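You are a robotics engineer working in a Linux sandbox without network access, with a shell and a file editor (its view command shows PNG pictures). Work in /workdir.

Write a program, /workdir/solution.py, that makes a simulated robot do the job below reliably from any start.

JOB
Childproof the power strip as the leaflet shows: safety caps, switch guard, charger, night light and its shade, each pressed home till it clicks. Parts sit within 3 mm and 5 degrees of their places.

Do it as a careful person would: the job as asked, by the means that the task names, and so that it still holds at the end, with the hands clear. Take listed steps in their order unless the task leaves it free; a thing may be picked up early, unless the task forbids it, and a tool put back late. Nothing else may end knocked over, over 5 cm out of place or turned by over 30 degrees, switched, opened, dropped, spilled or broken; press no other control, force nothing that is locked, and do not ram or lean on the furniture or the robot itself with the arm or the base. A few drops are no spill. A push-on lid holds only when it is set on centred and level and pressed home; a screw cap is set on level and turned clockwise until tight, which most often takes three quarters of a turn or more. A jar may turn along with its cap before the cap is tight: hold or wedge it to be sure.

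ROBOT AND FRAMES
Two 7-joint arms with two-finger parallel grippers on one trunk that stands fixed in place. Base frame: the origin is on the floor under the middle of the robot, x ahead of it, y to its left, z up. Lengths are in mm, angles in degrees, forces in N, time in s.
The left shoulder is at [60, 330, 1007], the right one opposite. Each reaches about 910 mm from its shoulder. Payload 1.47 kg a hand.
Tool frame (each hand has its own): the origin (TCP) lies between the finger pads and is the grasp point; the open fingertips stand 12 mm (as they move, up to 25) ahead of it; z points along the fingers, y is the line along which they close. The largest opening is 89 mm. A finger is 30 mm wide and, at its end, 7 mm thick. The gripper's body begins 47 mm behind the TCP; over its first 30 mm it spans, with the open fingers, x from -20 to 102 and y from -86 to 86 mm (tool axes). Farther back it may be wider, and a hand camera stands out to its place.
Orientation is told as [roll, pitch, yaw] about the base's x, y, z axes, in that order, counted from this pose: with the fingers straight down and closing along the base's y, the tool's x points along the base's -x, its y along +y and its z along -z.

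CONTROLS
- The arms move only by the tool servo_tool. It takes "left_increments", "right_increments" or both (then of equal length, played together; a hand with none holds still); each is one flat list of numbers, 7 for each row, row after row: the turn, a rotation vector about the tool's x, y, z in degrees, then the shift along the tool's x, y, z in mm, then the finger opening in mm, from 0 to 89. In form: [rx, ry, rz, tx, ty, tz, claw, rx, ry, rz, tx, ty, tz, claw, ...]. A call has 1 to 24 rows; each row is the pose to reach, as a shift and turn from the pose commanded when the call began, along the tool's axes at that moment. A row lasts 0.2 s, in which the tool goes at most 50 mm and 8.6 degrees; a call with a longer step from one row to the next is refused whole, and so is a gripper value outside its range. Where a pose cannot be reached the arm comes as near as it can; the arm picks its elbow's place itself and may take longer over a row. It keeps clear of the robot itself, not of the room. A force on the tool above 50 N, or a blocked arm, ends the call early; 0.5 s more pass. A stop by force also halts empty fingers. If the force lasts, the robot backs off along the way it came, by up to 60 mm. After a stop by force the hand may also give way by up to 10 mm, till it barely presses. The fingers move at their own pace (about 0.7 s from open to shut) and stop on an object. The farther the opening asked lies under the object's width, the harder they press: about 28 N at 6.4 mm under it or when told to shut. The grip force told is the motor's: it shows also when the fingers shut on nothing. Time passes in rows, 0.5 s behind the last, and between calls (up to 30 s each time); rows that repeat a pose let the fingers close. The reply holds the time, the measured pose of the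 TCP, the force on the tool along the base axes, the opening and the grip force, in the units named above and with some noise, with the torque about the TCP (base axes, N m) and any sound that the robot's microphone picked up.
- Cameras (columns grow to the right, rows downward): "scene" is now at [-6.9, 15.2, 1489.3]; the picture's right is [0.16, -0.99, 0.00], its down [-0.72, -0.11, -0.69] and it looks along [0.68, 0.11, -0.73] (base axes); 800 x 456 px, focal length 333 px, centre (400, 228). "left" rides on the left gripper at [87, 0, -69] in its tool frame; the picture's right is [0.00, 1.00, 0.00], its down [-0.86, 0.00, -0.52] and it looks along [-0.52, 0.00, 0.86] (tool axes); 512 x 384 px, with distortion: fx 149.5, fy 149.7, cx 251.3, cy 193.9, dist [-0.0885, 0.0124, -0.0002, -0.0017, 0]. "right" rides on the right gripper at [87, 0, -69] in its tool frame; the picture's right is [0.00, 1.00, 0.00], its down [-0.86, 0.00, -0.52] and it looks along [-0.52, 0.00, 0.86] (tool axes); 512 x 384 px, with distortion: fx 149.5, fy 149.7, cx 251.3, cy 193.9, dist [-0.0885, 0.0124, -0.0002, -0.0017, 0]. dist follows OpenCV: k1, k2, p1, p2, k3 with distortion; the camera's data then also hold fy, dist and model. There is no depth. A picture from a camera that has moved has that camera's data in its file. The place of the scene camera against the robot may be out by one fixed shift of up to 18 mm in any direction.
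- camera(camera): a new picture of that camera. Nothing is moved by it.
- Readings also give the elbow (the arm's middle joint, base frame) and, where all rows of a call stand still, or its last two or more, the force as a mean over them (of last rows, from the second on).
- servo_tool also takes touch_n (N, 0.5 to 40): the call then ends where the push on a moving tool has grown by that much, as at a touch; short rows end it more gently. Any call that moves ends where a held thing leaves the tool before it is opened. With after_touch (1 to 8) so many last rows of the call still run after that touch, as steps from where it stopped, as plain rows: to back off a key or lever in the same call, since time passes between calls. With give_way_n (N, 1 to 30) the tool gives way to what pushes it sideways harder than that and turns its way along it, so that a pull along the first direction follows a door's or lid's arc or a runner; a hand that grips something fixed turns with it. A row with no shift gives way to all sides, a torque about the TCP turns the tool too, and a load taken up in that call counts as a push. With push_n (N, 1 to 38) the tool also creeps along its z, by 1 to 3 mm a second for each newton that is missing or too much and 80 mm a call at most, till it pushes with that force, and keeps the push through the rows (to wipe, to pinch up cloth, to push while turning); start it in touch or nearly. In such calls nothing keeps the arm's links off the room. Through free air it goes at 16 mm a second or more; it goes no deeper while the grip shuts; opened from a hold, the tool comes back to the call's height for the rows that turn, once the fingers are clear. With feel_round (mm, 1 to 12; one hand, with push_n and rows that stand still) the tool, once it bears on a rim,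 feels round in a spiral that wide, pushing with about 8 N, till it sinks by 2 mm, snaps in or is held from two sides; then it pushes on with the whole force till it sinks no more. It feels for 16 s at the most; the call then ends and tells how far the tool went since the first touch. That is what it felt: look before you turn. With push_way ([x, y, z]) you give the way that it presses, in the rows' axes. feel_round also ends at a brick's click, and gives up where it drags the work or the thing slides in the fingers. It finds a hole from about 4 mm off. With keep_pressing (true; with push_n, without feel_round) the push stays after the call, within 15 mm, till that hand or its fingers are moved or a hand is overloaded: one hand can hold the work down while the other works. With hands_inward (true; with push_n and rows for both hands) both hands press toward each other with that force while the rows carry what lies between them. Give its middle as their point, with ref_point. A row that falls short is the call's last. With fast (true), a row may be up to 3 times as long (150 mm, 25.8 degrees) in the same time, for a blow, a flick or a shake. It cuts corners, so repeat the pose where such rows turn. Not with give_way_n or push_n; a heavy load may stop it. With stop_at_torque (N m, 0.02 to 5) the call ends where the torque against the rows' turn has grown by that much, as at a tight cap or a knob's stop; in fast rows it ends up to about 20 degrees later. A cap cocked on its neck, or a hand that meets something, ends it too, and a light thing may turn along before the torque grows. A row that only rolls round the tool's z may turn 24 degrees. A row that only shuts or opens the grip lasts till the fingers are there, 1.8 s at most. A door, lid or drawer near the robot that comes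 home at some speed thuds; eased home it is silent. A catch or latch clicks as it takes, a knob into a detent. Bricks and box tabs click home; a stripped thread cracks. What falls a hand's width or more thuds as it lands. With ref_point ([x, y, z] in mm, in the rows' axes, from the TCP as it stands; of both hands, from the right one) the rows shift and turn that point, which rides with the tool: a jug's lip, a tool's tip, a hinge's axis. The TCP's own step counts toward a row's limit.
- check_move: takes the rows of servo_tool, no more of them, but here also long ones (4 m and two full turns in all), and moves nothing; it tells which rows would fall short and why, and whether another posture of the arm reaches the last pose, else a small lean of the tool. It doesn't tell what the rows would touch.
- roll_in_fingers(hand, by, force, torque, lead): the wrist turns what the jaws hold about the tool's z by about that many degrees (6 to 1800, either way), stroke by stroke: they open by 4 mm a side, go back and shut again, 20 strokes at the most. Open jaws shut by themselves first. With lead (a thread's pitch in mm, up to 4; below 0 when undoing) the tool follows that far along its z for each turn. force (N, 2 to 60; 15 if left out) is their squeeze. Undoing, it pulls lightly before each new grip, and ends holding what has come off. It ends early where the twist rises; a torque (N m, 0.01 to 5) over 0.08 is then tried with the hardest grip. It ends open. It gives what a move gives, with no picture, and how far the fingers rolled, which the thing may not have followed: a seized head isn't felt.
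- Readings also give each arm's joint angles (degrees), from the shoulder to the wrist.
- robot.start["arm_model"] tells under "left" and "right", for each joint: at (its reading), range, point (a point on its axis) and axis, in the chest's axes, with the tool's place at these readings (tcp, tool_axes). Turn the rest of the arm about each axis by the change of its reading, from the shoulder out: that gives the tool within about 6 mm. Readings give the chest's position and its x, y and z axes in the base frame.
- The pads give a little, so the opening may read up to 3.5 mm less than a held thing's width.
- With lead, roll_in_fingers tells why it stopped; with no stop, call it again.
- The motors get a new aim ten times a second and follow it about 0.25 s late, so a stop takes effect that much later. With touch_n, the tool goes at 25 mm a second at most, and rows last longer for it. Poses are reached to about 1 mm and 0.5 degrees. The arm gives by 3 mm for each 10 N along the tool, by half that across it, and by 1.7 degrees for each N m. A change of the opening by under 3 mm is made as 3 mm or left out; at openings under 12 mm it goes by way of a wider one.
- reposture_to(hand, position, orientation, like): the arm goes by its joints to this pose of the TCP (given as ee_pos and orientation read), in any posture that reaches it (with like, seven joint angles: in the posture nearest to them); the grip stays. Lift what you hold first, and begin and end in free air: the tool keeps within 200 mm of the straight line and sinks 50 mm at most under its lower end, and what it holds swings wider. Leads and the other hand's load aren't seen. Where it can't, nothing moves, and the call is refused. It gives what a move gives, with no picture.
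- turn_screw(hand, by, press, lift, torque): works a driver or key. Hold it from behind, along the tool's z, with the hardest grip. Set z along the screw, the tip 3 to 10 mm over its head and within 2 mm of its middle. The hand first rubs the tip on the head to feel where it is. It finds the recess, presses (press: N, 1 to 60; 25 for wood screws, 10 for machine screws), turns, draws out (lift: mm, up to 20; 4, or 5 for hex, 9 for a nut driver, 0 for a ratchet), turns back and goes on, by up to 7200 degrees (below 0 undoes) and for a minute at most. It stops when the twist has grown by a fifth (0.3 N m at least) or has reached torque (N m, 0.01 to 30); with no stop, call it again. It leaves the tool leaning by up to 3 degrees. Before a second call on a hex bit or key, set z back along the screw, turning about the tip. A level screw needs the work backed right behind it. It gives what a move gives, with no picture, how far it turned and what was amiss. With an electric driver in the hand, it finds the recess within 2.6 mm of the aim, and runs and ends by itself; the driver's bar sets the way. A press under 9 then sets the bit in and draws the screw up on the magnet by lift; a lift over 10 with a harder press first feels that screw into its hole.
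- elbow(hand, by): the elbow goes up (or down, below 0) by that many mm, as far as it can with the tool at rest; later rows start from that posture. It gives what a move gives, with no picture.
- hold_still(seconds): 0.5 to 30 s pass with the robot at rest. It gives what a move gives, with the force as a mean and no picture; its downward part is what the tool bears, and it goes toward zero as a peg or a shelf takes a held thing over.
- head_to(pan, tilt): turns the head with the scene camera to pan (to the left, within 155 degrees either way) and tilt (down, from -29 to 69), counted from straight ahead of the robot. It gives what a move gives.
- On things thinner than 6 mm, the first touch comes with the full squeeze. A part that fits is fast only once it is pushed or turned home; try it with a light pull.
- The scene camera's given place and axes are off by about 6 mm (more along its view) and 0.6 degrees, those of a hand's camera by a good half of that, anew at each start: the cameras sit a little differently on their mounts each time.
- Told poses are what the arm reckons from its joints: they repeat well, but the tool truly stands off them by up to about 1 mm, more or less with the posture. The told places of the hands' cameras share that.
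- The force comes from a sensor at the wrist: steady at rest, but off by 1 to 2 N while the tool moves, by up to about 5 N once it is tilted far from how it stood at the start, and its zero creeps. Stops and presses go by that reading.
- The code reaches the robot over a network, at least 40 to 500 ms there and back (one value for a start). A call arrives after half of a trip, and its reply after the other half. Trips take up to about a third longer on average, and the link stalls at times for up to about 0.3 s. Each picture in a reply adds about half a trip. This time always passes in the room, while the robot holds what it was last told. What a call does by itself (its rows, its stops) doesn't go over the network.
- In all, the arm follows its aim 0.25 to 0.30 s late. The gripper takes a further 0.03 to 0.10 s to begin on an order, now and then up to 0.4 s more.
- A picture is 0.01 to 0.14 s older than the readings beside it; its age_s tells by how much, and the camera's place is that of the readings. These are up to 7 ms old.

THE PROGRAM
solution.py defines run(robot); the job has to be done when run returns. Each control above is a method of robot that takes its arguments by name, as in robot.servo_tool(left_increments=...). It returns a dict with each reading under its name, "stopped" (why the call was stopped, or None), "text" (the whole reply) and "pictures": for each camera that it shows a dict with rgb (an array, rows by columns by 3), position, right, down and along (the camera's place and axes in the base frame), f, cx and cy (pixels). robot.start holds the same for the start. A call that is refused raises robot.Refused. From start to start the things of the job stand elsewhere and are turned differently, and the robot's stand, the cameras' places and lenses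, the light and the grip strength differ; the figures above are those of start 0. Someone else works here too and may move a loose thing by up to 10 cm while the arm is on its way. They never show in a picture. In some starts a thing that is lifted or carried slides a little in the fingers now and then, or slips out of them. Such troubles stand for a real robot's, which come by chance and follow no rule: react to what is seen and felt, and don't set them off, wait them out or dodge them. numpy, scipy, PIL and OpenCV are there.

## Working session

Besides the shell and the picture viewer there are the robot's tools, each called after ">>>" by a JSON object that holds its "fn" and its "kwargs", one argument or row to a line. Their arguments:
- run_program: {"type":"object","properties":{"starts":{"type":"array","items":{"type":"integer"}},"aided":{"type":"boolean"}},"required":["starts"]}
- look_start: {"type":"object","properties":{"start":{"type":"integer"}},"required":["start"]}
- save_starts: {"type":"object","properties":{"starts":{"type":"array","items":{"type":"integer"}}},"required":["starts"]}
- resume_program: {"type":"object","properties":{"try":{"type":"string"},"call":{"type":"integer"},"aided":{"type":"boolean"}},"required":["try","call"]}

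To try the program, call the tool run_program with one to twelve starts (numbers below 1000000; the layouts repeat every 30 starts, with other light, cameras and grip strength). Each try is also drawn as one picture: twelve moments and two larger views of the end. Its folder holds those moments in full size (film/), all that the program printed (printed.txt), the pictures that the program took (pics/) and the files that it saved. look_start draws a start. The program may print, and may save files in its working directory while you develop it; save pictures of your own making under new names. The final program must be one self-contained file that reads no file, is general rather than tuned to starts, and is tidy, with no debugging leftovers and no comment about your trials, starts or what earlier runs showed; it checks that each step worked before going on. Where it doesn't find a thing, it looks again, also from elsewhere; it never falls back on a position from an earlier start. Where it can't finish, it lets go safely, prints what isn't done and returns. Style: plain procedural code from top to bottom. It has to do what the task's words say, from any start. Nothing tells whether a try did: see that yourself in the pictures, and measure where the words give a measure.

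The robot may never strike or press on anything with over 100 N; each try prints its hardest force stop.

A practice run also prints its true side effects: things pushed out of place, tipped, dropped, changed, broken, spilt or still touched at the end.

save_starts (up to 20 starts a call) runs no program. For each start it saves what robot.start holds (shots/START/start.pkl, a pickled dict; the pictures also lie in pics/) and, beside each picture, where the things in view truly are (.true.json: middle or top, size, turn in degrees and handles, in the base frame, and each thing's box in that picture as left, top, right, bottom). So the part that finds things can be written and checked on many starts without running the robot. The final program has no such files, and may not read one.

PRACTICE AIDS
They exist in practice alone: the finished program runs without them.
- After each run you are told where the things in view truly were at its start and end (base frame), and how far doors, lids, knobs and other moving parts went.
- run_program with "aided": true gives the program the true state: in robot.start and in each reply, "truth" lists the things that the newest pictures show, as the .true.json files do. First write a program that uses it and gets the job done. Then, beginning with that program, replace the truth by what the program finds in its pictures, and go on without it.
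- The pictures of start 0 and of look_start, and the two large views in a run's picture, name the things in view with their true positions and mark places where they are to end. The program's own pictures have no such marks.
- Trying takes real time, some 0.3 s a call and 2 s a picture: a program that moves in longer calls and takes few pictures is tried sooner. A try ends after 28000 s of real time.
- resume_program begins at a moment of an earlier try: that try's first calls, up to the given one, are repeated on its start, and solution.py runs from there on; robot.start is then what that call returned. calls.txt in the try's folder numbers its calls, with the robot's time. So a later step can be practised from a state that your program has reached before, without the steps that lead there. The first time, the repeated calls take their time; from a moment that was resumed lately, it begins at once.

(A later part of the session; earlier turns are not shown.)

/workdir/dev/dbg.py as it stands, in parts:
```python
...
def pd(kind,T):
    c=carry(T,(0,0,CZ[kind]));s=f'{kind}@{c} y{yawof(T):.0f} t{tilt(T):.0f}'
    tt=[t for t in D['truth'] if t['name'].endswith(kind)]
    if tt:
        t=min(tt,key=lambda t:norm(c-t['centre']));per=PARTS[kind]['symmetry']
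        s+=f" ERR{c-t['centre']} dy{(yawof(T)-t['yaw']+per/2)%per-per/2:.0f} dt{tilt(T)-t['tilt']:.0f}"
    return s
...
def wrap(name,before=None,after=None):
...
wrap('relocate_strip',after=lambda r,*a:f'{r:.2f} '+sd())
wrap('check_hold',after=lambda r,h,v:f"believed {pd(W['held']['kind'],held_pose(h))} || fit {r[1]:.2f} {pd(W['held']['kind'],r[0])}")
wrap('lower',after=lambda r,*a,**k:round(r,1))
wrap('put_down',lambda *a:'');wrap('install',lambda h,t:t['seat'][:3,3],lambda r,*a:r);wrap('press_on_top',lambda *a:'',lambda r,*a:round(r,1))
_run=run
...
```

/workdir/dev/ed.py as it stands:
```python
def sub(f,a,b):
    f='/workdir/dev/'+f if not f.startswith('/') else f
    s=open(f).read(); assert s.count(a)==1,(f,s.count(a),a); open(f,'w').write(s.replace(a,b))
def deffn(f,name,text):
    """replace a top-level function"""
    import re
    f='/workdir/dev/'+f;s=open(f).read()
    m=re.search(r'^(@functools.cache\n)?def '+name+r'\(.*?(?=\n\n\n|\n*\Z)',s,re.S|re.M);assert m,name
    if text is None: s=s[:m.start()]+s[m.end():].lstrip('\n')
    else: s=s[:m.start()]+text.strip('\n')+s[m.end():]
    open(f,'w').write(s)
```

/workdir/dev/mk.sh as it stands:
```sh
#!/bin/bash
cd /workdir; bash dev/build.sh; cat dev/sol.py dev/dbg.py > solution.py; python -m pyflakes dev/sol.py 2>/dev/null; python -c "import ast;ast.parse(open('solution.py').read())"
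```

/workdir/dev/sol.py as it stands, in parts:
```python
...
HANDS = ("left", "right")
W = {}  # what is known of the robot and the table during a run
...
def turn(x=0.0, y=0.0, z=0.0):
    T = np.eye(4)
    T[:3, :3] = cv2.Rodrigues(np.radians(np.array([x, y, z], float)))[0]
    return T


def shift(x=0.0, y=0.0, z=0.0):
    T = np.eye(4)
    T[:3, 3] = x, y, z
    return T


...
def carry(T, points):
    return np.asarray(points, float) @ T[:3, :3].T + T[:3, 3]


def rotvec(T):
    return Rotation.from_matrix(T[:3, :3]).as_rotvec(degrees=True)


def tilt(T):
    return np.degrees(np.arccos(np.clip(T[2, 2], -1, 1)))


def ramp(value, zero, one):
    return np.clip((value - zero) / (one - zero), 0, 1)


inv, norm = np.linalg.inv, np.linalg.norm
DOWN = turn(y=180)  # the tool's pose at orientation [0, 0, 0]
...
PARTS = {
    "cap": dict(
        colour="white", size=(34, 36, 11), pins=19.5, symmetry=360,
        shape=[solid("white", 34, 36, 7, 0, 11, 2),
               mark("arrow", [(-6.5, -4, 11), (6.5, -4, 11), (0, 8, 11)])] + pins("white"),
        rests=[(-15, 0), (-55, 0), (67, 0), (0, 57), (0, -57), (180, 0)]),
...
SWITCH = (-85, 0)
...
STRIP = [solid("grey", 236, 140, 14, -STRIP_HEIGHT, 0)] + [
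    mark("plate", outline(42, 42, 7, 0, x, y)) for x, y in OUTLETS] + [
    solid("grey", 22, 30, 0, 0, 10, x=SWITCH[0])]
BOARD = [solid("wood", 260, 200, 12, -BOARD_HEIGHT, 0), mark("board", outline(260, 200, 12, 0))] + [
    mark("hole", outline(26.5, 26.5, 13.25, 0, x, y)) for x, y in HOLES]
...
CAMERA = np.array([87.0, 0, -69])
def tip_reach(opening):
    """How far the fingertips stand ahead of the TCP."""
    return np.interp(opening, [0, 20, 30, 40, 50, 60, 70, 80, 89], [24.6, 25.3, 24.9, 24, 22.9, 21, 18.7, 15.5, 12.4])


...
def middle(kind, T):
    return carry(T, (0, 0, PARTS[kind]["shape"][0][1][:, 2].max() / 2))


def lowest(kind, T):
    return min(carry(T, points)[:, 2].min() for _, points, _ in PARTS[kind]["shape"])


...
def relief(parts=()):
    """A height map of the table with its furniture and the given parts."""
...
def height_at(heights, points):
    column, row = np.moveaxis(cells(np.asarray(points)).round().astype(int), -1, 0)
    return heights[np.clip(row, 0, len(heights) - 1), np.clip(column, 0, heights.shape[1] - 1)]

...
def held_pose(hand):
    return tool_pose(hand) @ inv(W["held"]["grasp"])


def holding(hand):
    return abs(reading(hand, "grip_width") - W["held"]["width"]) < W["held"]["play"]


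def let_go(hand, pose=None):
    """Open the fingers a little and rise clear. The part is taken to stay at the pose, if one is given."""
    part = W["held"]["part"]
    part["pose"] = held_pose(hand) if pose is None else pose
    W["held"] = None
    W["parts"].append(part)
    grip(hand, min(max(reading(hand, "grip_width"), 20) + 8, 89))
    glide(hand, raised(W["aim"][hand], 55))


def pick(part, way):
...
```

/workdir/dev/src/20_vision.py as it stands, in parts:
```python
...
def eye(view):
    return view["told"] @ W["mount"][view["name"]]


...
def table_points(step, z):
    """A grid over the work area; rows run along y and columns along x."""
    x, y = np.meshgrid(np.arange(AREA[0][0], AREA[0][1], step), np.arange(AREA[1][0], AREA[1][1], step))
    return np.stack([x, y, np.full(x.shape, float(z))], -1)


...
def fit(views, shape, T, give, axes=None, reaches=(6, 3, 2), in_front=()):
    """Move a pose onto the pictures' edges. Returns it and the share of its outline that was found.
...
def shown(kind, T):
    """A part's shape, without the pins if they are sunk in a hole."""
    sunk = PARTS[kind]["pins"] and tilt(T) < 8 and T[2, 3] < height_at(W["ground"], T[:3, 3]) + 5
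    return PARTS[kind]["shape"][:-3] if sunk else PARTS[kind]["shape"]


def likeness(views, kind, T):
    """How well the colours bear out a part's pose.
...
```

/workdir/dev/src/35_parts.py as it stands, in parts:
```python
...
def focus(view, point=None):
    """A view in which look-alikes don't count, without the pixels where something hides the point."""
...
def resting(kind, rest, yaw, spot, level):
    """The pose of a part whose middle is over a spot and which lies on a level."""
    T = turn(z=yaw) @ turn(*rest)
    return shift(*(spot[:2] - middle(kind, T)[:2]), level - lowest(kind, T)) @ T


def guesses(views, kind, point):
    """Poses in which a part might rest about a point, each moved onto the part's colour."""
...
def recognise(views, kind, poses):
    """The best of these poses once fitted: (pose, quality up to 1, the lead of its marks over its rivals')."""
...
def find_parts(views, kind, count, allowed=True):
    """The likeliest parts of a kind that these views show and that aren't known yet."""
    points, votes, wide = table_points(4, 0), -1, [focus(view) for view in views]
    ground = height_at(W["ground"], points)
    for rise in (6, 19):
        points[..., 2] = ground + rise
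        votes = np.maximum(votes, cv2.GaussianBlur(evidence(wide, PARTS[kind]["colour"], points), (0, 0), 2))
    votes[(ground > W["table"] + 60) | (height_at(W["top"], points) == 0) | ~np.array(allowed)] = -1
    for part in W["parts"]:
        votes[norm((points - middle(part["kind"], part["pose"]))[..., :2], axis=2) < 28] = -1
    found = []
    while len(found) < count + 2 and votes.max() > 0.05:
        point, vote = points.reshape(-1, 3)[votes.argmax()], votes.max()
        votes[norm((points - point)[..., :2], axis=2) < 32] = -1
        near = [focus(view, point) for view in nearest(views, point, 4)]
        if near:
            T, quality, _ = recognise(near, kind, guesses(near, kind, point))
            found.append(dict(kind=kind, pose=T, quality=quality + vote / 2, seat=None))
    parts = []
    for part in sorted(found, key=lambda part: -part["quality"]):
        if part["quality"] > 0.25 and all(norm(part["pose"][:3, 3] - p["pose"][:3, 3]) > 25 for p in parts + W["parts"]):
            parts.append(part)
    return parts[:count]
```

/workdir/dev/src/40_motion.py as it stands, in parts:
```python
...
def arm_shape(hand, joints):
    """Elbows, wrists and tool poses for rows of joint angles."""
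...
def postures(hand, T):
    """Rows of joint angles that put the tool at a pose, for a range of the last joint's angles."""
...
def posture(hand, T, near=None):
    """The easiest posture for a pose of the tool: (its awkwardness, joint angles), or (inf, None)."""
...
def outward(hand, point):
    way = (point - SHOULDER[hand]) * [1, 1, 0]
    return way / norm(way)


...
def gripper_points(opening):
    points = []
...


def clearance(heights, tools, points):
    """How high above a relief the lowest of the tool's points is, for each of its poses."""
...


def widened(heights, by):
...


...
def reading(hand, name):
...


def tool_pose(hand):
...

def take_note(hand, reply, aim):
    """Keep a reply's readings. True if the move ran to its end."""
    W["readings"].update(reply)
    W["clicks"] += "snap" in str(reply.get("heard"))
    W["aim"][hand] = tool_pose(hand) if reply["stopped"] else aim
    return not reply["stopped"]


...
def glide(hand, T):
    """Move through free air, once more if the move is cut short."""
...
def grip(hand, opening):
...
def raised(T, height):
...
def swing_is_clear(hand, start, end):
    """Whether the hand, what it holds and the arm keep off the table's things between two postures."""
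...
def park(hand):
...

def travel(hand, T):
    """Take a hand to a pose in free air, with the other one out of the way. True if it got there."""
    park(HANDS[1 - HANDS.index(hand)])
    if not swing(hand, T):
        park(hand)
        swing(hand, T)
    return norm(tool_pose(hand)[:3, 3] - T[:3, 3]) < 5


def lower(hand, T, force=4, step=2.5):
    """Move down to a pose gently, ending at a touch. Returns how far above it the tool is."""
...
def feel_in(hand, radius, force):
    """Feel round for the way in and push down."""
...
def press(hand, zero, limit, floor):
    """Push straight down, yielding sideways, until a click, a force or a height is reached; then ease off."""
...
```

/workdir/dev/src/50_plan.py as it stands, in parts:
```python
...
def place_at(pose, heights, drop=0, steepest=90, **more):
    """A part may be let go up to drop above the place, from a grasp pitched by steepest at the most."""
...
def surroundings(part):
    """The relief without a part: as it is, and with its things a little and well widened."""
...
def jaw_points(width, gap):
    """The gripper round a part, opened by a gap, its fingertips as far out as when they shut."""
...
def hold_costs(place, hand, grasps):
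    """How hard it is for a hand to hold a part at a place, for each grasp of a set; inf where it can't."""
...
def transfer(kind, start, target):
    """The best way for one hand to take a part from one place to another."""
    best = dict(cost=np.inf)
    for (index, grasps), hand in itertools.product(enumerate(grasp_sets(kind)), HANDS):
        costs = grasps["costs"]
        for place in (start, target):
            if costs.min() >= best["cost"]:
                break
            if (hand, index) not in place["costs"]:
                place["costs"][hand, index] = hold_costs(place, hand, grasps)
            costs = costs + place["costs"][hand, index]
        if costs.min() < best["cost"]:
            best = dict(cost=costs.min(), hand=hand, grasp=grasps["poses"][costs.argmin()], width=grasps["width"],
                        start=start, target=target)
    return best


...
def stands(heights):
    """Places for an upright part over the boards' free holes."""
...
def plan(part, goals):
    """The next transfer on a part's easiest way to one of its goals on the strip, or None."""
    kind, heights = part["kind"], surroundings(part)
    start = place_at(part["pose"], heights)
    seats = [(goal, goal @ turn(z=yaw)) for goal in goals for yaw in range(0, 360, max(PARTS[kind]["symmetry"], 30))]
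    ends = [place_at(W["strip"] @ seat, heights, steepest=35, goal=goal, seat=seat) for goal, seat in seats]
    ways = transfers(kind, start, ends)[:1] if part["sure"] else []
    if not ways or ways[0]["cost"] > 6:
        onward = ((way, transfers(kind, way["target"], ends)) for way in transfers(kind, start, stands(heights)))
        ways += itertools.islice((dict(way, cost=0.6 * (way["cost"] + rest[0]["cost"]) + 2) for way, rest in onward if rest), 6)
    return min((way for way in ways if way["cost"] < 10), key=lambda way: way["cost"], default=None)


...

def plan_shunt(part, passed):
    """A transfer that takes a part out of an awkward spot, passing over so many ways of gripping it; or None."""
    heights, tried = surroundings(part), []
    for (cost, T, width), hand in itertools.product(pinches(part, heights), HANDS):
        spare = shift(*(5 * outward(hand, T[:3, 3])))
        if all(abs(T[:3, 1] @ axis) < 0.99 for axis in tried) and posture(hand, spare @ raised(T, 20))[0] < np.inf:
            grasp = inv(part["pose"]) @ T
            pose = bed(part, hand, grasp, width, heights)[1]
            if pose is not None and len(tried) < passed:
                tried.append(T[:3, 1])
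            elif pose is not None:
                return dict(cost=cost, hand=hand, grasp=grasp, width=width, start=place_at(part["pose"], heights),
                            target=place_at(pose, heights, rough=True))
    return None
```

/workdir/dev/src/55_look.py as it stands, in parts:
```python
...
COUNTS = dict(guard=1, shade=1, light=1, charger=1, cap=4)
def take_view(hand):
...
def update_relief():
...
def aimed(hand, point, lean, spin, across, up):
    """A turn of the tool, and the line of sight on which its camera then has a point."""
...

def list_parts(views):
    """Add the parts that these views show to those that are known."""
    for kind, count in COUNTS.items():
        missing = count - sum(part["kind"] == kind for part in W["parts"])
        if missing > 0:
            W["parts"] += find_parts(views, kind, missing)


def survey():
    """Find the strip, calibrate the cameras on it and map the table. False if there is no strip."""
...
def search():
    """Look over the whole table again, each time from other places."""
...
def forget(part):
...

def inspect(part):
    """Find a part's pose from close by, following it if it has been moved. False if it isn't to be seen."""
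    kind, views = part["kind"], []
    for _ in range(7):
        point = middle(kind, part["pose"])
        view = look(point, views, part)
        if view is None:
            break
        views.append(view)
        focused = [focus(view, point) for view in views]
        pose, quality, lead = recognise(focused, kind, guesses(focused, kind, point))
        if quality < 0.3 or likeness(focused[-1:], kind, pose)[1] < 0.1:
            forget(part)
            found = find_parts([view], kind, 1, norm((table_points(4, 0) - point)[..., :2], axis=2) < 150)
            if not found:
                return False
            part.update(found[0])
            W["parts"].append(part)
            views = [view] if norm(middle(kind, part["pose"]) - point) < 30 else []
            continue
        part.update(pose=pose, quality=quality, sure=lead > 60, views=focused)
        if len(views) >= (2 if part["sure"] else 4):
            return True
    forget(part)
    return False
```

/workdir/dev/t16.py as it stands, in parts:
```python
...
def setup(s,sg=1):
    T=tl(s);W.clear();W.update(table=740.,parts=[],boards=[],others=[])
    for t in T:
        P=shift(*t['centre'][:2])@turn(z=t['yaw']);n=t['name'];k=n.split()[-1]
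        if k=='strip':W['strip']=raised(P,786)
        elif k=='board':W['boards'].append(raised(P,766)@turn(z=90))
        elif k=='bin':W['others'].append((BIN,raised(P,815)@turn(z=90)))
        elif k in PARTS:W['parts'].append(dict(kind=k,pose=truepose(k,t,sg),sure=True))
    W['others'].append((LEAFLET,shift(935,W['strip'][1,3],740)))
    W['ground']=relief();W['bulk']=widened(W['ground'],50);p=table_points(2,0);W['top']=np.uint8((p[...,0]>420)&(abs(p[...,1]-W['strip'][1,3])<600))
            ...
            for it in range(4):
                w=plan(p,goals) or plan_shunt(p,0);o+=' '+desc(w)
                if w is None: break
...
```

```bash
cd /workdir/dev; python - <<'E'
from ed import *
f='src/40_motion.py'
deffn(f,'take_note','''
def holding(hand):
    return reading(hand, "grip_width") > 3


def take_note(hand, reply, aim):
    """Keep a reply's readings. True if the move ran to its end."""
    W["readings"].update(reply)
    W["clicks"] += "snap" in str(reply.get("heard"))
    W["aim"][hand] = tool_pose(hand) if reply["stopped"] else aim
    if W["held"] and not holding(W["held"]["hand"]):
        W["held"].setdefault("lost_at", held_pose()[:3, 3])
    return not reply["stopped"]
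''')
sub(f,'''def holding(hand):''','''def held_pose():
    return tool_pose(W["held"]["hand"]) @ inv(W["held"]["grasp"])


def holding(hand):''')
deffn(f,'swing','''
def repose(hand, T, joints):
    angles = Rotation.from_matrix((T @ DOWN)[:3, :3]).as_euler("xyz", degrees=True)
    reply = W["robot"].reposture_to(hand=hand, position=T[:3, 3].tolist(), orientation=angles.tolist(), like=joints.tolist())
    return take_note(hand, reply, T)


def hop(hand, T, joints):
    """Go to a pose by the joints: at once if the robot finds the way, else in short hops."""
    now = reading(hand, "joint angles")
    for count in (1, int(abs(joints - now).max() / 30) + 2):
        path = np.linspace(now, joints, count + 1)[1:]
        try:
            return all(repose(hand, *stop) for stop in zip([*arm_shape(hand, path)[2][:-1], T], path))
        except W["robot"].Refused:
            continue
    return False


def swing(hand, T):
    """Go to a pose by the joints, rising at either end as far as is needed. False if there is no clear way."""
    def lifted(pose, height):
        return shift(*(-0.3 * height * outward(hand, pose[:3, 3]))) @ raised(pose, height)

    now = reading(hand, "joint angles")
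    for before, after in sorted(itertools.product((0, 50, 110), repeat=2), key=sum):
        first, last = lifted(W["aim"][hand], before), lifted(T, after)
        risen = postures(hand, first) if before else now[None]
        end = posture(hand, last, now)[1]
        if len(risen) and end is not None and swing_is_clear(hand, risen[norm(risen - now, axis=1).argmin()], end):
            return (not before or glide(hand, first)) and hop(hand, last, end) and (not after or glide(hand, T))
    return False
''')
deffn(f,'travel','''
def travel(hand, T):
    """Take a hand to a pose in free air, with the other one out of the way. True if it got there."""
    park(HANDS[1 - HANDS.index(hand)])
    if not swing(hand, T) and not (W["held"] and "lost_at" in W["held"]):
        park(hand)
        swing(hand, T)
    return norm(tool_pose(hand)[:3, 3] - T[:3, 3]) < 5
''')
f='src/50_plan.py'
sub(f,'''                        start=start, target=target)''','''                        start=start, target=target, key=(hand, index))''')
sub(f,'''    start = place_at(part["pose"], heights)
    seats''','''    start = place_at(part["pose"], heights)
    start["costs"].update({key: np.inf for key in part["failed"]})
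    seats''')
sub(f,'''@functools.cache
def surface(''','''def refuge():
    """The easiest place over a hole for the part that is held, or None."""
    held = W["held"]
    grasps = dict(pitch=0, width=held["width"], poses=held["grasp"][None])
    options = [(np.min(hold_costs(place, held["hand"], grasps)), place) for place in stands(surroundings(None))]
    return min((option for option in options if option[0] < np.inf), key=lambda option: option[0], default=(0, None))[1]


@functools.cache
def surface(''')
sub(f,'''target=place_at(pose, heights, rough=True))''','''target=place_at(pose, heights, rough=True), key="pinch")''')
sub(f,'''def plan_shunt(part, passed):
    """A transfer that takes a part out of an awkward spot, passing over so many ways of gripping it; or None."""
    heights, tried = surroundings(part), []''','''def plan_shunt(part):
    """A transfer that takes a part out of an awkward spot, by a grip that hasn't failed yet; or None."""
    heights, tried, passed = surroundings(part), [], part["failed"].count("pinch")''')
sub('src/35_parts.py','quality=quality + vote / 2, seat=None))','quality=quality + vote / 2, seat=None, failed=[]))')
f='src/55_look.py'
deffn(f,'look','''
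def look(part, earlier):
    """A close view of a part: of its marks, and from a side that the earlier views lack. None if there is no way."""
    point, marked = middle(part["kind"], part["pose"]), part["pose"][:3, :3] @ PARTS[part["kind"]]["shape"][1][2]
    heights = np.maximum(widened(relief(W["parts"]), 8), W["ground"] + 25)
    hiding, options = surroundings(part)[0], []
    lines = [(point - eye(view)[:3, 3]) / norm(point - eye(view)[:3, 3]) for view in earlier]
    seen = max([0.0] + [-line @ marked for line in lines])
    for hand, *angles in itertools.product(HANDS, (0, 20, 45), range(60, 301, 60), (-33, 0, 33), (-3, 15, 35)):
        T, sight = aimed(hand, point, *angles)
        ranges, slant = np.arange(135, 256, 15), np.degrees(np.arccos(-sight[2]))
        tools = np.array([shift(*(point - r * sight - carry(T, CAMERA))) @ T for r in ranges])
        clear = np.flatnonzero(clearance(heights, tools, gripper_points(89)) > 20) if slant < 62 else []
        if len(clear):
            tool, path = tools[clear[0]], point - np.outer(np.arange(6, 120, 4), sight)
            cost = ranges[clear[0]] / 60 + abs(slant - (42 if earlier else 25)) / 20
            cost += 3 * (height_at(hiding, path) > path[:, 2]).any() + sum(3 * ramp(sight @ line, 0.5, 1) for line in lines)
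            cost += norm(tool[:3, 3] - W["aim"][hand][:3, 3]) / 500 - 4 * max(min(-sight @ marked, 0.8) - seen, 0)
            options.append((cost + 0.2 * posture(hand, tool)[0], hand, tool))
    for cost, hand, T in sorted(options, key=lambda option: option[0])[:4]:
        if cost < np.inf:
            grip(hand, 89)
            if travel(hand, T):
                return take_view(hand)
    return None
''')
deffn(f,'inspect','''
def inspect(part):
    """Find a part's pose from close by, following it if it has been moved. False if it isn't to be seen."""
    kind, views = part["kind"], []
    for _ in range(8):
        point, view = middle(kind, part["pose"]), look(part, views)
        if view is None:
            break
        views.append(view)
        focused = [focus(view, point) for view in views]
        pose, quality, lead = recognise(focused, kind, guesses(focused, kind, point))
        if quality < 0.25 or likeness(focused[-1:], kind, pose)[1] < 0:
            forget(part)
            found = find_parts([view], kind, 1, norm((table_points(4, 0) - point)[..., :2], axis=2) < 170)
            if not found:
                return False
            part.update(found[0])
            W["parts"].append(part)
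            views = [view] if norm(middle(kind, part["pose"]) - point) < 30 else []
            continue
        part.update(pose=pose, quality=quality, sure=lead > 80, views=focused)
        if len(views) >= (2 if part["sure"] and quality > 0.45 else 4):
            return True
    forget(part)
    return False
''')
sub(f,'''    list_parts(views)
    return True''','''    list_parts(views)
    if len(W["parts"]) < sum(COUNTS.values()):
        search()
    return True''')
E
cat > src/60_actions.py <<'E'

# ---------------------------------------------------------------- handling

def let_go(pose):
    """Open the fingers a little and rise clear, leaving the held part at a pose."""
    hand, part = W["held"]["hand"], W["held"]["part"]
    part["pose"], W["held"] = pose, None
    W["parts"].append(part)
    grip(hand, min(max(reading(hand, "grip_width"), 20) + 8, 89))
    glide(hand, raised(W["aim"][hand], 55))


def still_held():
    """False if the part has slipped out; it is then expected below the spot where that happened."""
    spot = W["held"].get("lost_at")
    if spot is not None:
        let_go(resting(W["held"]["kind"], (180, 0), 0, spot, height_at(W["ground"], spot)))
    return spot is None


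def pick(part, way):
    """Take a part up. False if it has moved or isn't held; a way that fails is noted."""
    hand, kind, width, rough = way["hand"], part["kind"], way["width"], "rough" in way["target"]
    tool, heights = part["pose"] @ way["grasp"], way["start"]["heights"]
    gap = next((g for g in (16, 12) if clearance(heights[1], tool, jaw_points(width, g)) > 0.5), 9 if rough else 7)
    above = carry(part["pose"], surface(kind))[:, 2].max() - carry(tool, jaw_points(width, gap))[:, 2].min()
    part["failed"].append(way["key"])
    if not travel(hand, raised(tool, above + 25)):
        return False
    grip(hand, min(width + gap, 89))
    view = focus(take_view(hand), middle(kind, part["pose"]))
    if has_moved(part, view):
        part["failed"].pop()
        return False
    part["pose"] = fit(part["views"] + [view], shown(kind, part["pose"]), part["pose"], (2, 2, 0, 0, 0, 2), reaches=(2, 2))[0]
    tool = part["pose"] @ way["grasp"]
    glide(hand, raised(tool, above + 4))
    if lower(hand, tool, step=5) > 3:
        glide(hand, raised(tool, above + 25))
        return False
    grip(hand, 0)
    off = inv(tool) @ tool_pose(hand)
    forget(part)
    W["held"] = dict(part=part, kind=kind, hand=hand, width=width,
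                     grasp=way["grasp"] @ shift(off[0, 3], 0, off[2, 3]) @ turn(y=rotvec(off)[1]))
    if not holding(hand) or not rough and abs(reading(hand, "grip_width") - width) > 4.5:
        let_go(part["pose"])
        return False
    glide(hand, raised(W["aim"][hand], 60))
    return still_held()


def has_moved(part, view):
    return likeness([view], part["kind"], part["pose"])[1] < 0.1


def check_hold(view):
    """Correct the grasp if the part has slid in the fingers."""
    shape, believed = PARTS[W["held"]["kind"]]["shape"], held_pose()
    pose, share = fit([view], shape, believed, (3, 0, 3, 0, 5, 0), axes=tool_pose(W["held"]["hand"]))
    return pose, share


def in_view(view):
    """What stands on the table or is held, as things that may hide others, far ones first."""
    parts = W["parts"] + ([dict(W["held"], pose=held_pose())] if W["held"] else [])
    things = [(shown(part["kind"], part["pose"]), part["pose"]) for part in parts]
    things = [thing for thing in things if norm(thing[1][:3, 3] - eye(view)[:3, 3]) < 350]
    return sorted(things, key=lambda thing: -norm(thing[1][:3, 3] - eye(view)[:3, 3]))


def relocate_strip(view):
    """Follow a small shift of the strip. False if it isn't where it was."""
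    pose, share = fit([view], STRIP, W["strip"], (5, 5, 0, 0, 0, 3), reaches=(4, 2, 2), in_front=in_view(view))
    if share > 0.4:
        W["strip"] = pose
        update_relief()
    return share


def carry_over(pose, height):
    """Bring the held part over a pose. False if there is no way or the part is lost."""
    arrived = travel(W["held"]["hand"], raised(pose @ W["held"]["grasp"], height))
    return still_held() and arrived


def put_down(target):
    """Stand the held part in a board's hole, or lay it on the table."""
    pose, held, hand = target["pose"], W["held"], W["held"]["hand"]
    if not carry_over(pose, 50):
        return
    if "board" in target:
        view, board = take_view(hand), W["boards"][target["board"]]
        check_hold(view)
        seen = fit([view], BOARD, board, (4, 4, 0, 0, 0, 1), reaches=(4, 2, 2), in_front=in_view(view))[0]
        pose = seen @ inv(board) @ pose
    tool = pose @ held["grasp"]
    tool = raised(tool, max(1.4 - clearance(target["heights"][1], tool, jaw_points(held["width"], 7)), 0))
    glide(hand, raised(tool, 26))
    if lower(hand, tool, force=3) > 8 and "board" in target and holding(hand):
        feel_in(hand, 5, 10)
    held["part"]["failed"] = []
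    let_go(pose)


def press_on_top(hand, part):
    """Press a part that sits in its place with the fingertips. Returns how high above its home it stays."""
    kind, T = part["kind"], W["aim"][hand].copy()
    opening, top = dict(cap=(0, 11), guard=(0, 18), charger=(0, 42), light=(13, 32), shade=(0, 33))[kind]
    grip(hand, opening)
    corner = -15 * np.sign(T[2, 0]) if abs(T[2, 0]) > 0.1 else 0
    T[:3, 3] += carry(part["pose"], (0, 0, top)) - carry(T, (corner, 0, tip_reach(opening)))
    glide(hand, raised(T, 35))
    zero = reading(hand, "force")
    lower(hand, raised(T, -2))
    height = press(hand, zero, 45, T[2, 3] - 4) - T[2, 3]
    glide(hand, raised(T, 50))
    return height


def install(seat):
    """Push the held part into its seat on the strip. True if it clicked home."""
    part, kind, hand = (W["held"][key] for key in ("part", "kind", "hand"))
    lead, clicks = dict(guard=10, shade=15).get(kind, 20), W["clicks"]
    if not carry_over(W["strip"] @ seat, lead + 25):
        return False
    for twist in (0, 3, -3):
        view = take_view(hand)
        if relocate_strip(view) < 0.4:
            return False
        check_hold(view)
        home = W["strip"] @ seat @ turn(z=twist) @ W["held"]["grasp"]
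        glide(hand, raised(home, lead + 5))
        zero = reading(hand, "force")
        lower(hand, raised(home, -1))
        if not still_held():
            return False
        if PARTS[kind]["pins"]:
            feel_in(hand, 4, 30)
        else:
            press(hand, zero, 20, home[2, 3] - 1)
        above = tool_pose(hand)[2, 3] - home[2, 3]
        if W["clicks"] > clicks or above < 0.5 * lead or not holding(hand):
            break
        glide(hand, raised(W["aim"][hand], lead + 25 - above))
    else:
        return False
    let_go(W["strip"] @ seat)
    for _ in range(2):
        if W["clicks"] == clicks:
            press_on_top(hand, part)
    if W["clicks"] > clicks:
        part["seat"] = seat
    return W["clicks"] > clicks
E
cat > src/70_run.py <<'E'

# ----------------------------------------------------------------- the job
# The leaflet's steps, with each part's place in the strip's frame.

STEPS = [("cap", [shift(-30, -34), shift(26, -34), shift(82, -34), shift(26, 34)]),
         ("guard", [shift(*SWITCH)]),
         ("charger", [shift(82, 34)]),
         ("light", [shift(-30, 34)]),
         ("shade", [shift(-30, 34, 24)])]


def advance(kind, goals):
    """Bring a loose part one step nearer to a goal. Returns the goal if it is home there."""
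    loose = [part for part in W["parts"] if part["kind"] == kind and part["seat"] is None]
    if not loose:
        return search()
    part = max(loose, key=lambda part: part["pose"][2, 2] - part.get("rounds", 0) / 2 + 2 * (part is W["last"]))
    part["rounds"], W["last"] = part.get("rounds", 0) + 1, part
    if not inspect(part):
        return search()
    upright = tilt(part["pose"]) < 20
    part["sure"] |= upright and part["rounds"] > 2
    way = plan(part, goals) or plan_shunt(part)
    if way is None:
        part["failed"] = []
    if way is None or not pick(part, way):
        return None
    target = way["target"]
    if "goal" not in target:
        put_down(target)
    elif (upright or abs(reading(way["hand"], "grip_width") - way["width"]) < 1.3) and install(target["seat"]):
        return target["goal"]
    if W["held"]:
        put_down(refuge() or way["start"])
    if W["held"]:
        lower(way["hand"], raised(W["aim"][way["hand"]], W["table"] - lowest(kind, held_pose())), step=5)
        let_go(held_pose())
    return None


def run(robot):
    W.clear()
    W.update(robot=robot, readings=dict(robot.start), clicks=0, searches=0, held=None, last=None,
             table=740.0, strip=None, boards=[], others=[], parts=[], white={},
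             mount={hand: np.eye(4) for hand in HANDS})
    W["aim"] = {hand: tool_pose(hand) for hand in HANDS}
    W["opening"] = {hand: 89.0 for hand in HANDS}
    update_relief()
    if not survey():
        print("Not done: the power strip was not found.")
        return
    for kind, goals in STEPS:
        for _ in range(4 + 4 * len(goals)):
            done = advance(kind, goals)
            goals = [goal for goal in goals if goal is not done]
            if not goals:
                break
        else:
            print(f"Not done: {len(goals)} {kind}")
    for hand in HANDS:
        park(hand)
E
python - <<'E'
from ed import *
f='dbg.py'
sub(f,'''wrap('check_hold',after=lambda r,h,v:f"believed {pd(W['held']['kind'],held_pose(h))} || fit {r[1]:.2f} {pd(W['held']['kind'],r[0])}")''','''def chk(r,v):
    k=W['held']['kind'];B=held_pose();T=tool_pose(W['held']['hand']);d=inv(T)@r[0]@inv(B)@T
    return f"believed {pd(k,B)} || fit {r[1]:.2f} ERR{pd(k,r[0]).split('ERR')[-1]} pitch {rotvec(d)[1]:.1f}"
wrap('check_hold',after=chk)
wrap('has_moved',after=lambda r,p,v:f"{r} like {likeness([v],p['kind'],p['pose'])[1]:.2f} share {fit([v],shown(p['kind'],p['pose']),p['pose'],(1,1,0,0,0,1),reaches=(2,))[1]:.2f}")
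wrap('recognise',after=lambda r,v,k,p:f"n{len(v)} q{r[1]:.2f} lead {min(r[2],999):.0f} {pd(k,r[0])}" if any(f.name=='inspect' for f in traceback.extract_stack()[-5:]) else None)
wrap('still_held',after=lambda r:None if r else 'DROPPED')''')
sub(f,"lambda h,t:t['seat'][:3,3]","lambda t:t[:3,3]")
sub('t16.py','plan_shunt(p,0)','plan_shunt(p)');sub('t16.py','sure=True)','sure=True,failed=[],seat=None)')
E
bash mk.sh
cat > lg.sh <<'E'
#!/bin/bash
# lg.sh RUN [grep-pattern]: compact log
for d in /workdir/runs/$1*; do echo "== $d"; grep -v '^ *[0-9.]* c[0-9]* *\. ' $d/log.txt | grep -v ' pick $\|>lower\|>recognise\|>relocate_strip [01]\.[0789]\|>has_moved False\| inspect [a-z]*$\|>find_strip\|>calibrate\| survey $' | sed 's/^ *[0-9.]* //; s/  */ /g; s/believed //' | cut -c1-${2:-170}; done
E
```

```text
(no output)
```

>>> {"fn": "run_program", "kwargs": {
  "starts": [2,5],
  "aided": true
}}

```text
start 2: the program ran to its end; ended at 445 s after 273 calls; force stops 0; side effects: none; picture: runs/017_start2/film.png
truly, at the start (base frame, mm): power strip middle [620.0, 14.0, 767.0], turned 178.0 degrees; outlet safety cap middle [514.0, 214.0, 752.0], turned -156.0 degrees; outlet safety cap middle [569.0, 303.0, 761.0], turned 0.0 degrees; outlet safety cap middle [469.0, -112.0, 752.0], turned -8.0 degrees; outlet safety cap middle [592.0, -235.0, 761.0], turned 178.0 degrees; switch guard middle [707.0, -248.0, 775.0], turned -82.0 degrees; wall charger middle [673.0, -150.0, 777.0], turned -88.0 degrees; plug-in night light middle [649.0, 389.0, 775.0], turned -96.0 degrees; night light shade middle [684.0, 292.0, 782.0], turned -93.0 degrees; left plug parts board middle [601.0, 347.0, 753.0], turned -93.0 degrees
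truly, at the end (base frame, mm): power strip middle [620.0, 14.0, 767.0], turned 178.0 degrees; outlet safety cap middle [595.0, 49.0, 782.0], turned 178.0 degrees; outlet safety cap middle [539.0, 51.0, 782.0], turned 178.0 degrees; outlet safety cap middle [651.0, 46.0, 782.0], turned 178.0 degrees; outlet safety cap middle [593.0, -19.0, 782.0], turned 178.0 degrees; switch guard middle [705.0, 10.0, 795.0], turned 178.0 degrees; wall charger middle [537.0, -17.0, 798.0], turned 178.0 degrees; plug-in night light middle [649.0, -22.0, 795.0], turned 178.0 degrees; night light shade middle [649.0, -22.0, 827.0], turned -122.0 degrees; left plug parts board middle [601.0, 347.0, 753.0], turned -93.0 degrees
calls 273 pics 48 cpu 38 fitted 8

start 5: the program ran to its end; ended at 698 s after 385 calls; force stops 1, the hardest at 50 N; side effects: none; picture: runs/017_start5/film.png
truly, at the start (base frame, mm): power strip middle [660.0, 120.0, 767.0], turned -90.0 degrees; outlet safety cap middle [546.0, 502.0, 752.0], turned 33.0 degrees; outlet safety cap middle [547.0, 239.0, 752.0], turned -96.0 degrees; outlet safety cap middle [482.0, -166.0, 752.0], turned -130.0 degrees; outlet safety cap middle [653.0, -261.0, 752.0], turned 86.0 degrees; switch guard middle [715.0, -180.0, 775.0], turned -78.0 degrees; wall charger middle [675.0, -85.0, 777.0], turned -84.0 degrees; plug-in night light middle [676.0, 428.0, 775.0], turned -86.0 degrees; night light shade middle [727.0, 338.0, 782.0], turned -83.0 degrees; right plug parts board middle [630.0, -130.0, 753.0], turned -90.0 degrees; left plug parts board middle [636.0, 377.0, 753.0], turned -83.0 degrees
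truly, at the end (base frame, mm): power strip middle [659.0, 120.0, 767.0], turned -90.0 degrees; outlet safety cap middle [625.0, 94.0, 782.0], turned -90.0 degrees; outlet safety cap middle [625.0, 150.0, 782.0], turned -90.0 degrees; outlet safety cap middle [693.0, 94.0, 782.0], turned -90.0 degrees; outlet safety cap middle [625.0, 38.0, 782.0], turned -90.0 degrees; switch guard middle [658.0, 205.0, 795.0], turned -90.0 degrees; wall charger middle [694.0, 38.0, 797.0], turned -90.0 degrees; plug-in night light middle [693.0, 150.0, 795.0], turned -90.0 degrees; night light shade middle [693.0, 150.0, 827.0], turned -111.0 degrees; left plug parts board middle [636.0, 377.0, 753.0], turned -83.0 degrees
calls 385 pics 73 cpu 55 fitted 8
```

```bash
cd /workdir; bash dev/lg.sh 017_start5 175
```

```text
== /workdir/runs/017_start5
c34 >find_parts ['guard', '1.41 guard@[ 715.4 -180.4 775.2] y102 t0']
c34 >find_parts ['shade', '1.37 shade@[727.2 338.8 783.5] y-1 t0']
c34 >find_parts ['light', '1.17 light@[675.5 428.2 775.5] y-85 t0']
c34 >find_parts ['charger', '0.65 charger@[675.3 -85.2 777.3] y-84 t0']
c34 >find_parts ['cap', '1.29 cap@[547.4 238.8 752.5] y-96 t57', '0.87 cap@[ 653.6 -260.6 752.3] y87 t57', '0.73 cap@[ 482.4 -166.7 752.4] y49 t57', '0.62 cap@[546.2 501.7 752
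c34 >survey strip [660.3 119.8 786.9] y-90.0 true [660.0, 120.0] -90.0 boards 2 others 2
c39 >inspect True cap@[547.1 239.2 752.7] y-97 t57 ERR[0.1 0.2 0.7] dy-1 dt0 q0.86 sure True views 2
c39 >plan GOAL left cost 5.3 lean 42>15 w36 to [626.3 149.8 786.9]
c47 >pick True cap@[547.1 239.2 752.7] y-97 t57 ERR[0.1 0.2 0.7] dy-1 dt0 w 35.9
c47 install [-30. -34. 0.]
c50 >check_hold cap@[626.5 149.3 827.4] y-90 t0 ERR[0.5 0.3 0.4] dy-0 dt0 || fit 0.36 ERR[ 0.5 0.6 -0.5] dy-0 dt1 pitch -0.4
c55 press_on_top 
c66 >press_on_top -1.2
c66 >install True
c71 >inspect True cap@[ 482.3 -166.3 752.5] y-130 t57 ERR[ 0.3 -0.3 0.5] dy-0 dt0 q0.85 sure True views 2
c71 >plan STAND right cost 8.6 lean 12>45 w36 to [ 600.6 -175.6 766. ]
c78 >pick True cap@[ 482.3 -166.4 752.5] y-130 t57 ERR[ 0.3 -0.4 0.5] dy-0 dt0 w 35.9
c78 put_down 
c79 REFUSED reposture_to it found no way there; nothing moved
c85 >check_hold cap@[ 601. -175.8 811.2] y60 t0 ERR[0. 0.2 0.2] dy-1 dt-1 || fit 0.79 ERR[0.1 0.3 0.5] dy-1 dt-1 pitch 0.1
c94 >inspect True cap@[ 600.7 -175.8 762.1] y61 t0 ERR[0.7 0.2 1.1] dy-0 dt0 q0.89 sure True views 2
c94 >plan GOAL right cost 1.9 lean 0>0 w34 to [626. 37.9 786.9]
c104 >still_held DROPPED
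c104 >pick False cap@[ 600.1 -176.3 781.5] y0 t180 ERR[ 0.1 -0.3 20.5] dy-61 dt180 w 27.9
c110 >inspect True cap@[546.2 502.2 752.9] y34 t55 ERR[0.2 0.2 0.9] dy1 dt-0 q0.78 sure True views 2
c110 >plan GOAL left cost 3.3 lean 55>0 w34 to [626. 93.9 786.9]
c118 >pick True cap@[546.2 502.2 752.9] y34 t55 ERR[0.2 0.2 0.9] dy1 dt-0 w 34.0
c118 install [ 26. -34. 0.]
c121 >check_hold cap@[625.8 93. 828. ] y-90 t0 ERR[-0.2 -1. 1. ] dy0 dt0 || fit 0.48 ERR[ 0.5 -1. 2. ] dy0 dt8 pitch -8.6
c126 press_on_top 
c139 >press_on_top -1.1
c139 >install True
c145 >inspect True cap@[ 653.8 -260.2 752.1] y86 t57 ERR[0.8 0.8 0.1] dy-0 dt0 q0.81 sure True views 2
c145 >plan STAND right cost 8.3 lean 3>60 w36 to [555.6 -85.6 766. ]
c152 >pick False cap@[ 653.8 -260.3 752.1] y86 t57 ERR[ 4.8 -0.3 0.1] dy5 dt0 w 50.0
c158 >inspect True cap@[ 634.6 -257.2 752.3] y73 t57 ERR[ 0.6 -0.2 0.3] dy-0 dt0 q0.76 sure True views 2
c158 >plan GOAL right cost 3.7 lean 57>0 w36 to [625.7 38.1 786.9]
c161 >travel FAILED right [ 626.8 -281.9 825. ] at [ 629.9 -281. 832.2]
c161 >pick False cap@[ 634.6 -257.2 752.3] y73 t57 ERR[ 0.6 -0.2 0.3] dy-0 dt0 w 89.7
c166 >inspect True cap@[ 634.2 -257.2 752.3] y72 t57 ERR[ 0.2 -0.2 0.3] dy-1 dt0 q0.79 sure True views 2
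c166 >plan GOAL right cost 4.1 lean 42>15 w36 to [625.7 38.1 786.9]
c172 >pick False cap@[ 634.3 -257.2 752.3] y72 t57 ERR[ 0.3 -0.2 0.3] dy-1 dt0 w 51.7
c177 >inspect True cap@[ 634.4 -257.1 752. ] y73 t57 ERR[ 0.4 -0.1 -0. ] dy-0 dt0 q0.77 sure True views 2
c177 >plan GOAL right cost 4.2 lean 42>15 w36 to [625.7 38.1 786.9]
c184 >pick False cap@[ 634.4 -257.1 752. ] y73 t57 ERR[ 0.4 -0.1 -0. ] dy-0 dt0 w 51.7
c190 >inspect True cap@[ 634.1 -257.2 752. ] y73 t57 ERR[ 0.1 -0.2 -0. ] dy-0 dt0 q0.73 sure True views 2
c190 >plan STAND right cost 6.4 lean 72>15 w36 to [555.6 -85.6 766. ]
c199 >pick True cap@[ 634.2 -257.2 752. ] y73 t57 ERR[ 0.2 -0.2 -0. ] dy-0 dt0 w 35.9
c199 put_down 
c202 >check_hold cap@[555.6 -85.3 811.5] y30 t0 ERR[1.6 1.7 2.5] dy-0 dt-4 || fit 0.85 ERR[0.3 0.9 2. ] dy-0 dt-1 pitch -3.0
c211 >inspect True cap@[555.7 -86.2 761.9] y30 t0 ERR[ 0.7 -0.2 0.9] dy-0 dt0 q0.90 sure True views 2
c211 >plan GOAL right cost 1.9 lean 0>0 w34 to [625.7 38.1 786.9]
c219 >pick True cap@[555.8 -86.2 761.9] y30 t0 ERR[ 0.8 -0.2 0.9] dy-0 dt0 w 34.0
c219 install [ 82. -34. 0.]
c221 >check_hold cap@[625.6 37.8 827.5] y-90 t0 ERR[-0.4 -0.2 0.5] dy0 dt0 || fit 0.49 ERR[ 0.6 -0.2 1.8] dy0 dt2 pitch 1.8
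c226 >install True
c231 >inspect True cap@[ 601.2 -177.3 761.6] y61 t0 ERR[0.2 0.7 0.6] dy0 dt0 q0.91 sure True views 2
c231 >plan GOAL right cost 4.4 lean 15>15 w34 to [693.2 94.5 786.9]
c238 >pick True cap@[ 601.3 -177.3 761.6] y61 t0 ERR[0.3 0.7 0.6] dy0 dt0 w 34.0
c238 install [26. 34. 0.]
c242 >check_hold cap@[693.2 94.4 827.4] y-90 t0 ERR[-0.8 0.4 0.4] dy0 dt0 || fit 0.37 ERR[0.2 0.4 0.3] dy0 dt1 pitch -1.3
c247 >install True
c254 >inspect True guard@[ 714.9 -179.7 775.9] y102 t0 ERR[-0.1 0.3 0.9] dy0 dt0 q0.95 sure True views 2
c254 >plan GOAL right cost 5.7 lean 30>30 w30 to [658.7 204.9 786.9]
c259 >has_moved True like -1.00 share 0.00
c259 >pick False guard@[ 714.9 -179.7 775.9] y102 t0 ERR[ 36.9 -45.7 0.9] dy2 dt0 w 45.6
c262 >find_parts ['guard', '1.45 guard@[ 678.5 -133.7 775.6] y100 t0']
c266 >inspect True guard@[ 678.3 -133.9 775.4] y100 t0 ERR[0.3 0.1 0.4] dy0 dt0 q0.99 sure True views 2
c266 >plan GOAL left cost 5.6 lean 30>30 w38 to [658.7 204.9 786.9]
c275 >pick True guard@[ 678.2 -133.9 775.4] y100 t0 ERR[0.2 0.1 0.4] dy0 dt0 w 38.0
c275 install [-85. 0. 0.]
c278 >check_hold guard@[658.7 205.5 831.1] y90 t0 ERR[0.7 0.5 1.1] dy-1 dt0 || fit 1.00 ERR[0.7 0.7 2.1] dy-1 dt1 pitch 0.8
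c291 press_on_top 
c302 >press_on_top -1.6
c302 >install True
c307 >inspect True charger@[675.2 -85.3 776.9] y-84 t0 ERR[ 0.2 -0.3 -0.1] dy-0 dt0 q0.61 sure True views 2
c307 >plan GOAL right cost 2.0 lean 15>15 w38 to [693.7 38.5 786.9]
c314 >pick True charger@[675.2 -85.3 776.9] y-84 t0 ERR[ 0.2 -0.3 -0.1] dy-0 dt0 w 38.0
c314 install [82. 34. 0.]
c316 >check_hold charger@[693.3 38.6 842.2] y-89 t0 ERR[ 0.3 0.6 -0.8] dy-0 dt0 || fit 0.96 ERR[-0.1 0.6 0.6] dy-0 dt0 pitch 0.3
c321 >install True
c327 >inspect True light@[675.8 428.3 775.6] y-86 t0 ERR[-0.2 0.3 0.6] dy-0 dt0 q0.83 sure True views 2
c327 >plan GOAL left cost 1.4 lean 0>0 w44 to [692.8 150.2 786.9]
c334 >pick True light@[675.7 428.2 775.6] y-86 t0 ERR[-0.3 0.2 0.6] dy-0 dt0 w 44.1
c334 install [-30. 34. 0.]
c337 >check_hold light@[693. 150.5 841.5] y-90 t0 ERR[1. 0.5 0.5] dy0 dt0 || fit 0.73 ERR[ 1. 2.4 -2.1] dy0 dt2 pitch 1.5
c342 >install True
c349 >inspect True shade@[727.1 338.5 783.5] y-1 t0 ERR[0.1 0.5 1.5] dy0 dt0 q0.96 sure True views 2
c349 >plan GOAL left cost 1.8 lean 0>0 w42 to [692.9 150.4 810.9]
c356 >pick True shade@[727. 338.5 783.5] y-1 t0 ERR[0. 0.5 1.5] dy0 dt0 w 41.6
c356 install [-30. 34. 24.]
c358 >check_hold shade@[693.1 150.6 867.2] y-30 t0 ERR[0.1 0.6 0.2] dy0 dt0 || fit 0.82 ERR[-1.4 1.5 -0.6] dy0 dt1 pitch -1.4
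c370 press_on_top 
c384 >press_on_top -1.0
c384 >install True
```

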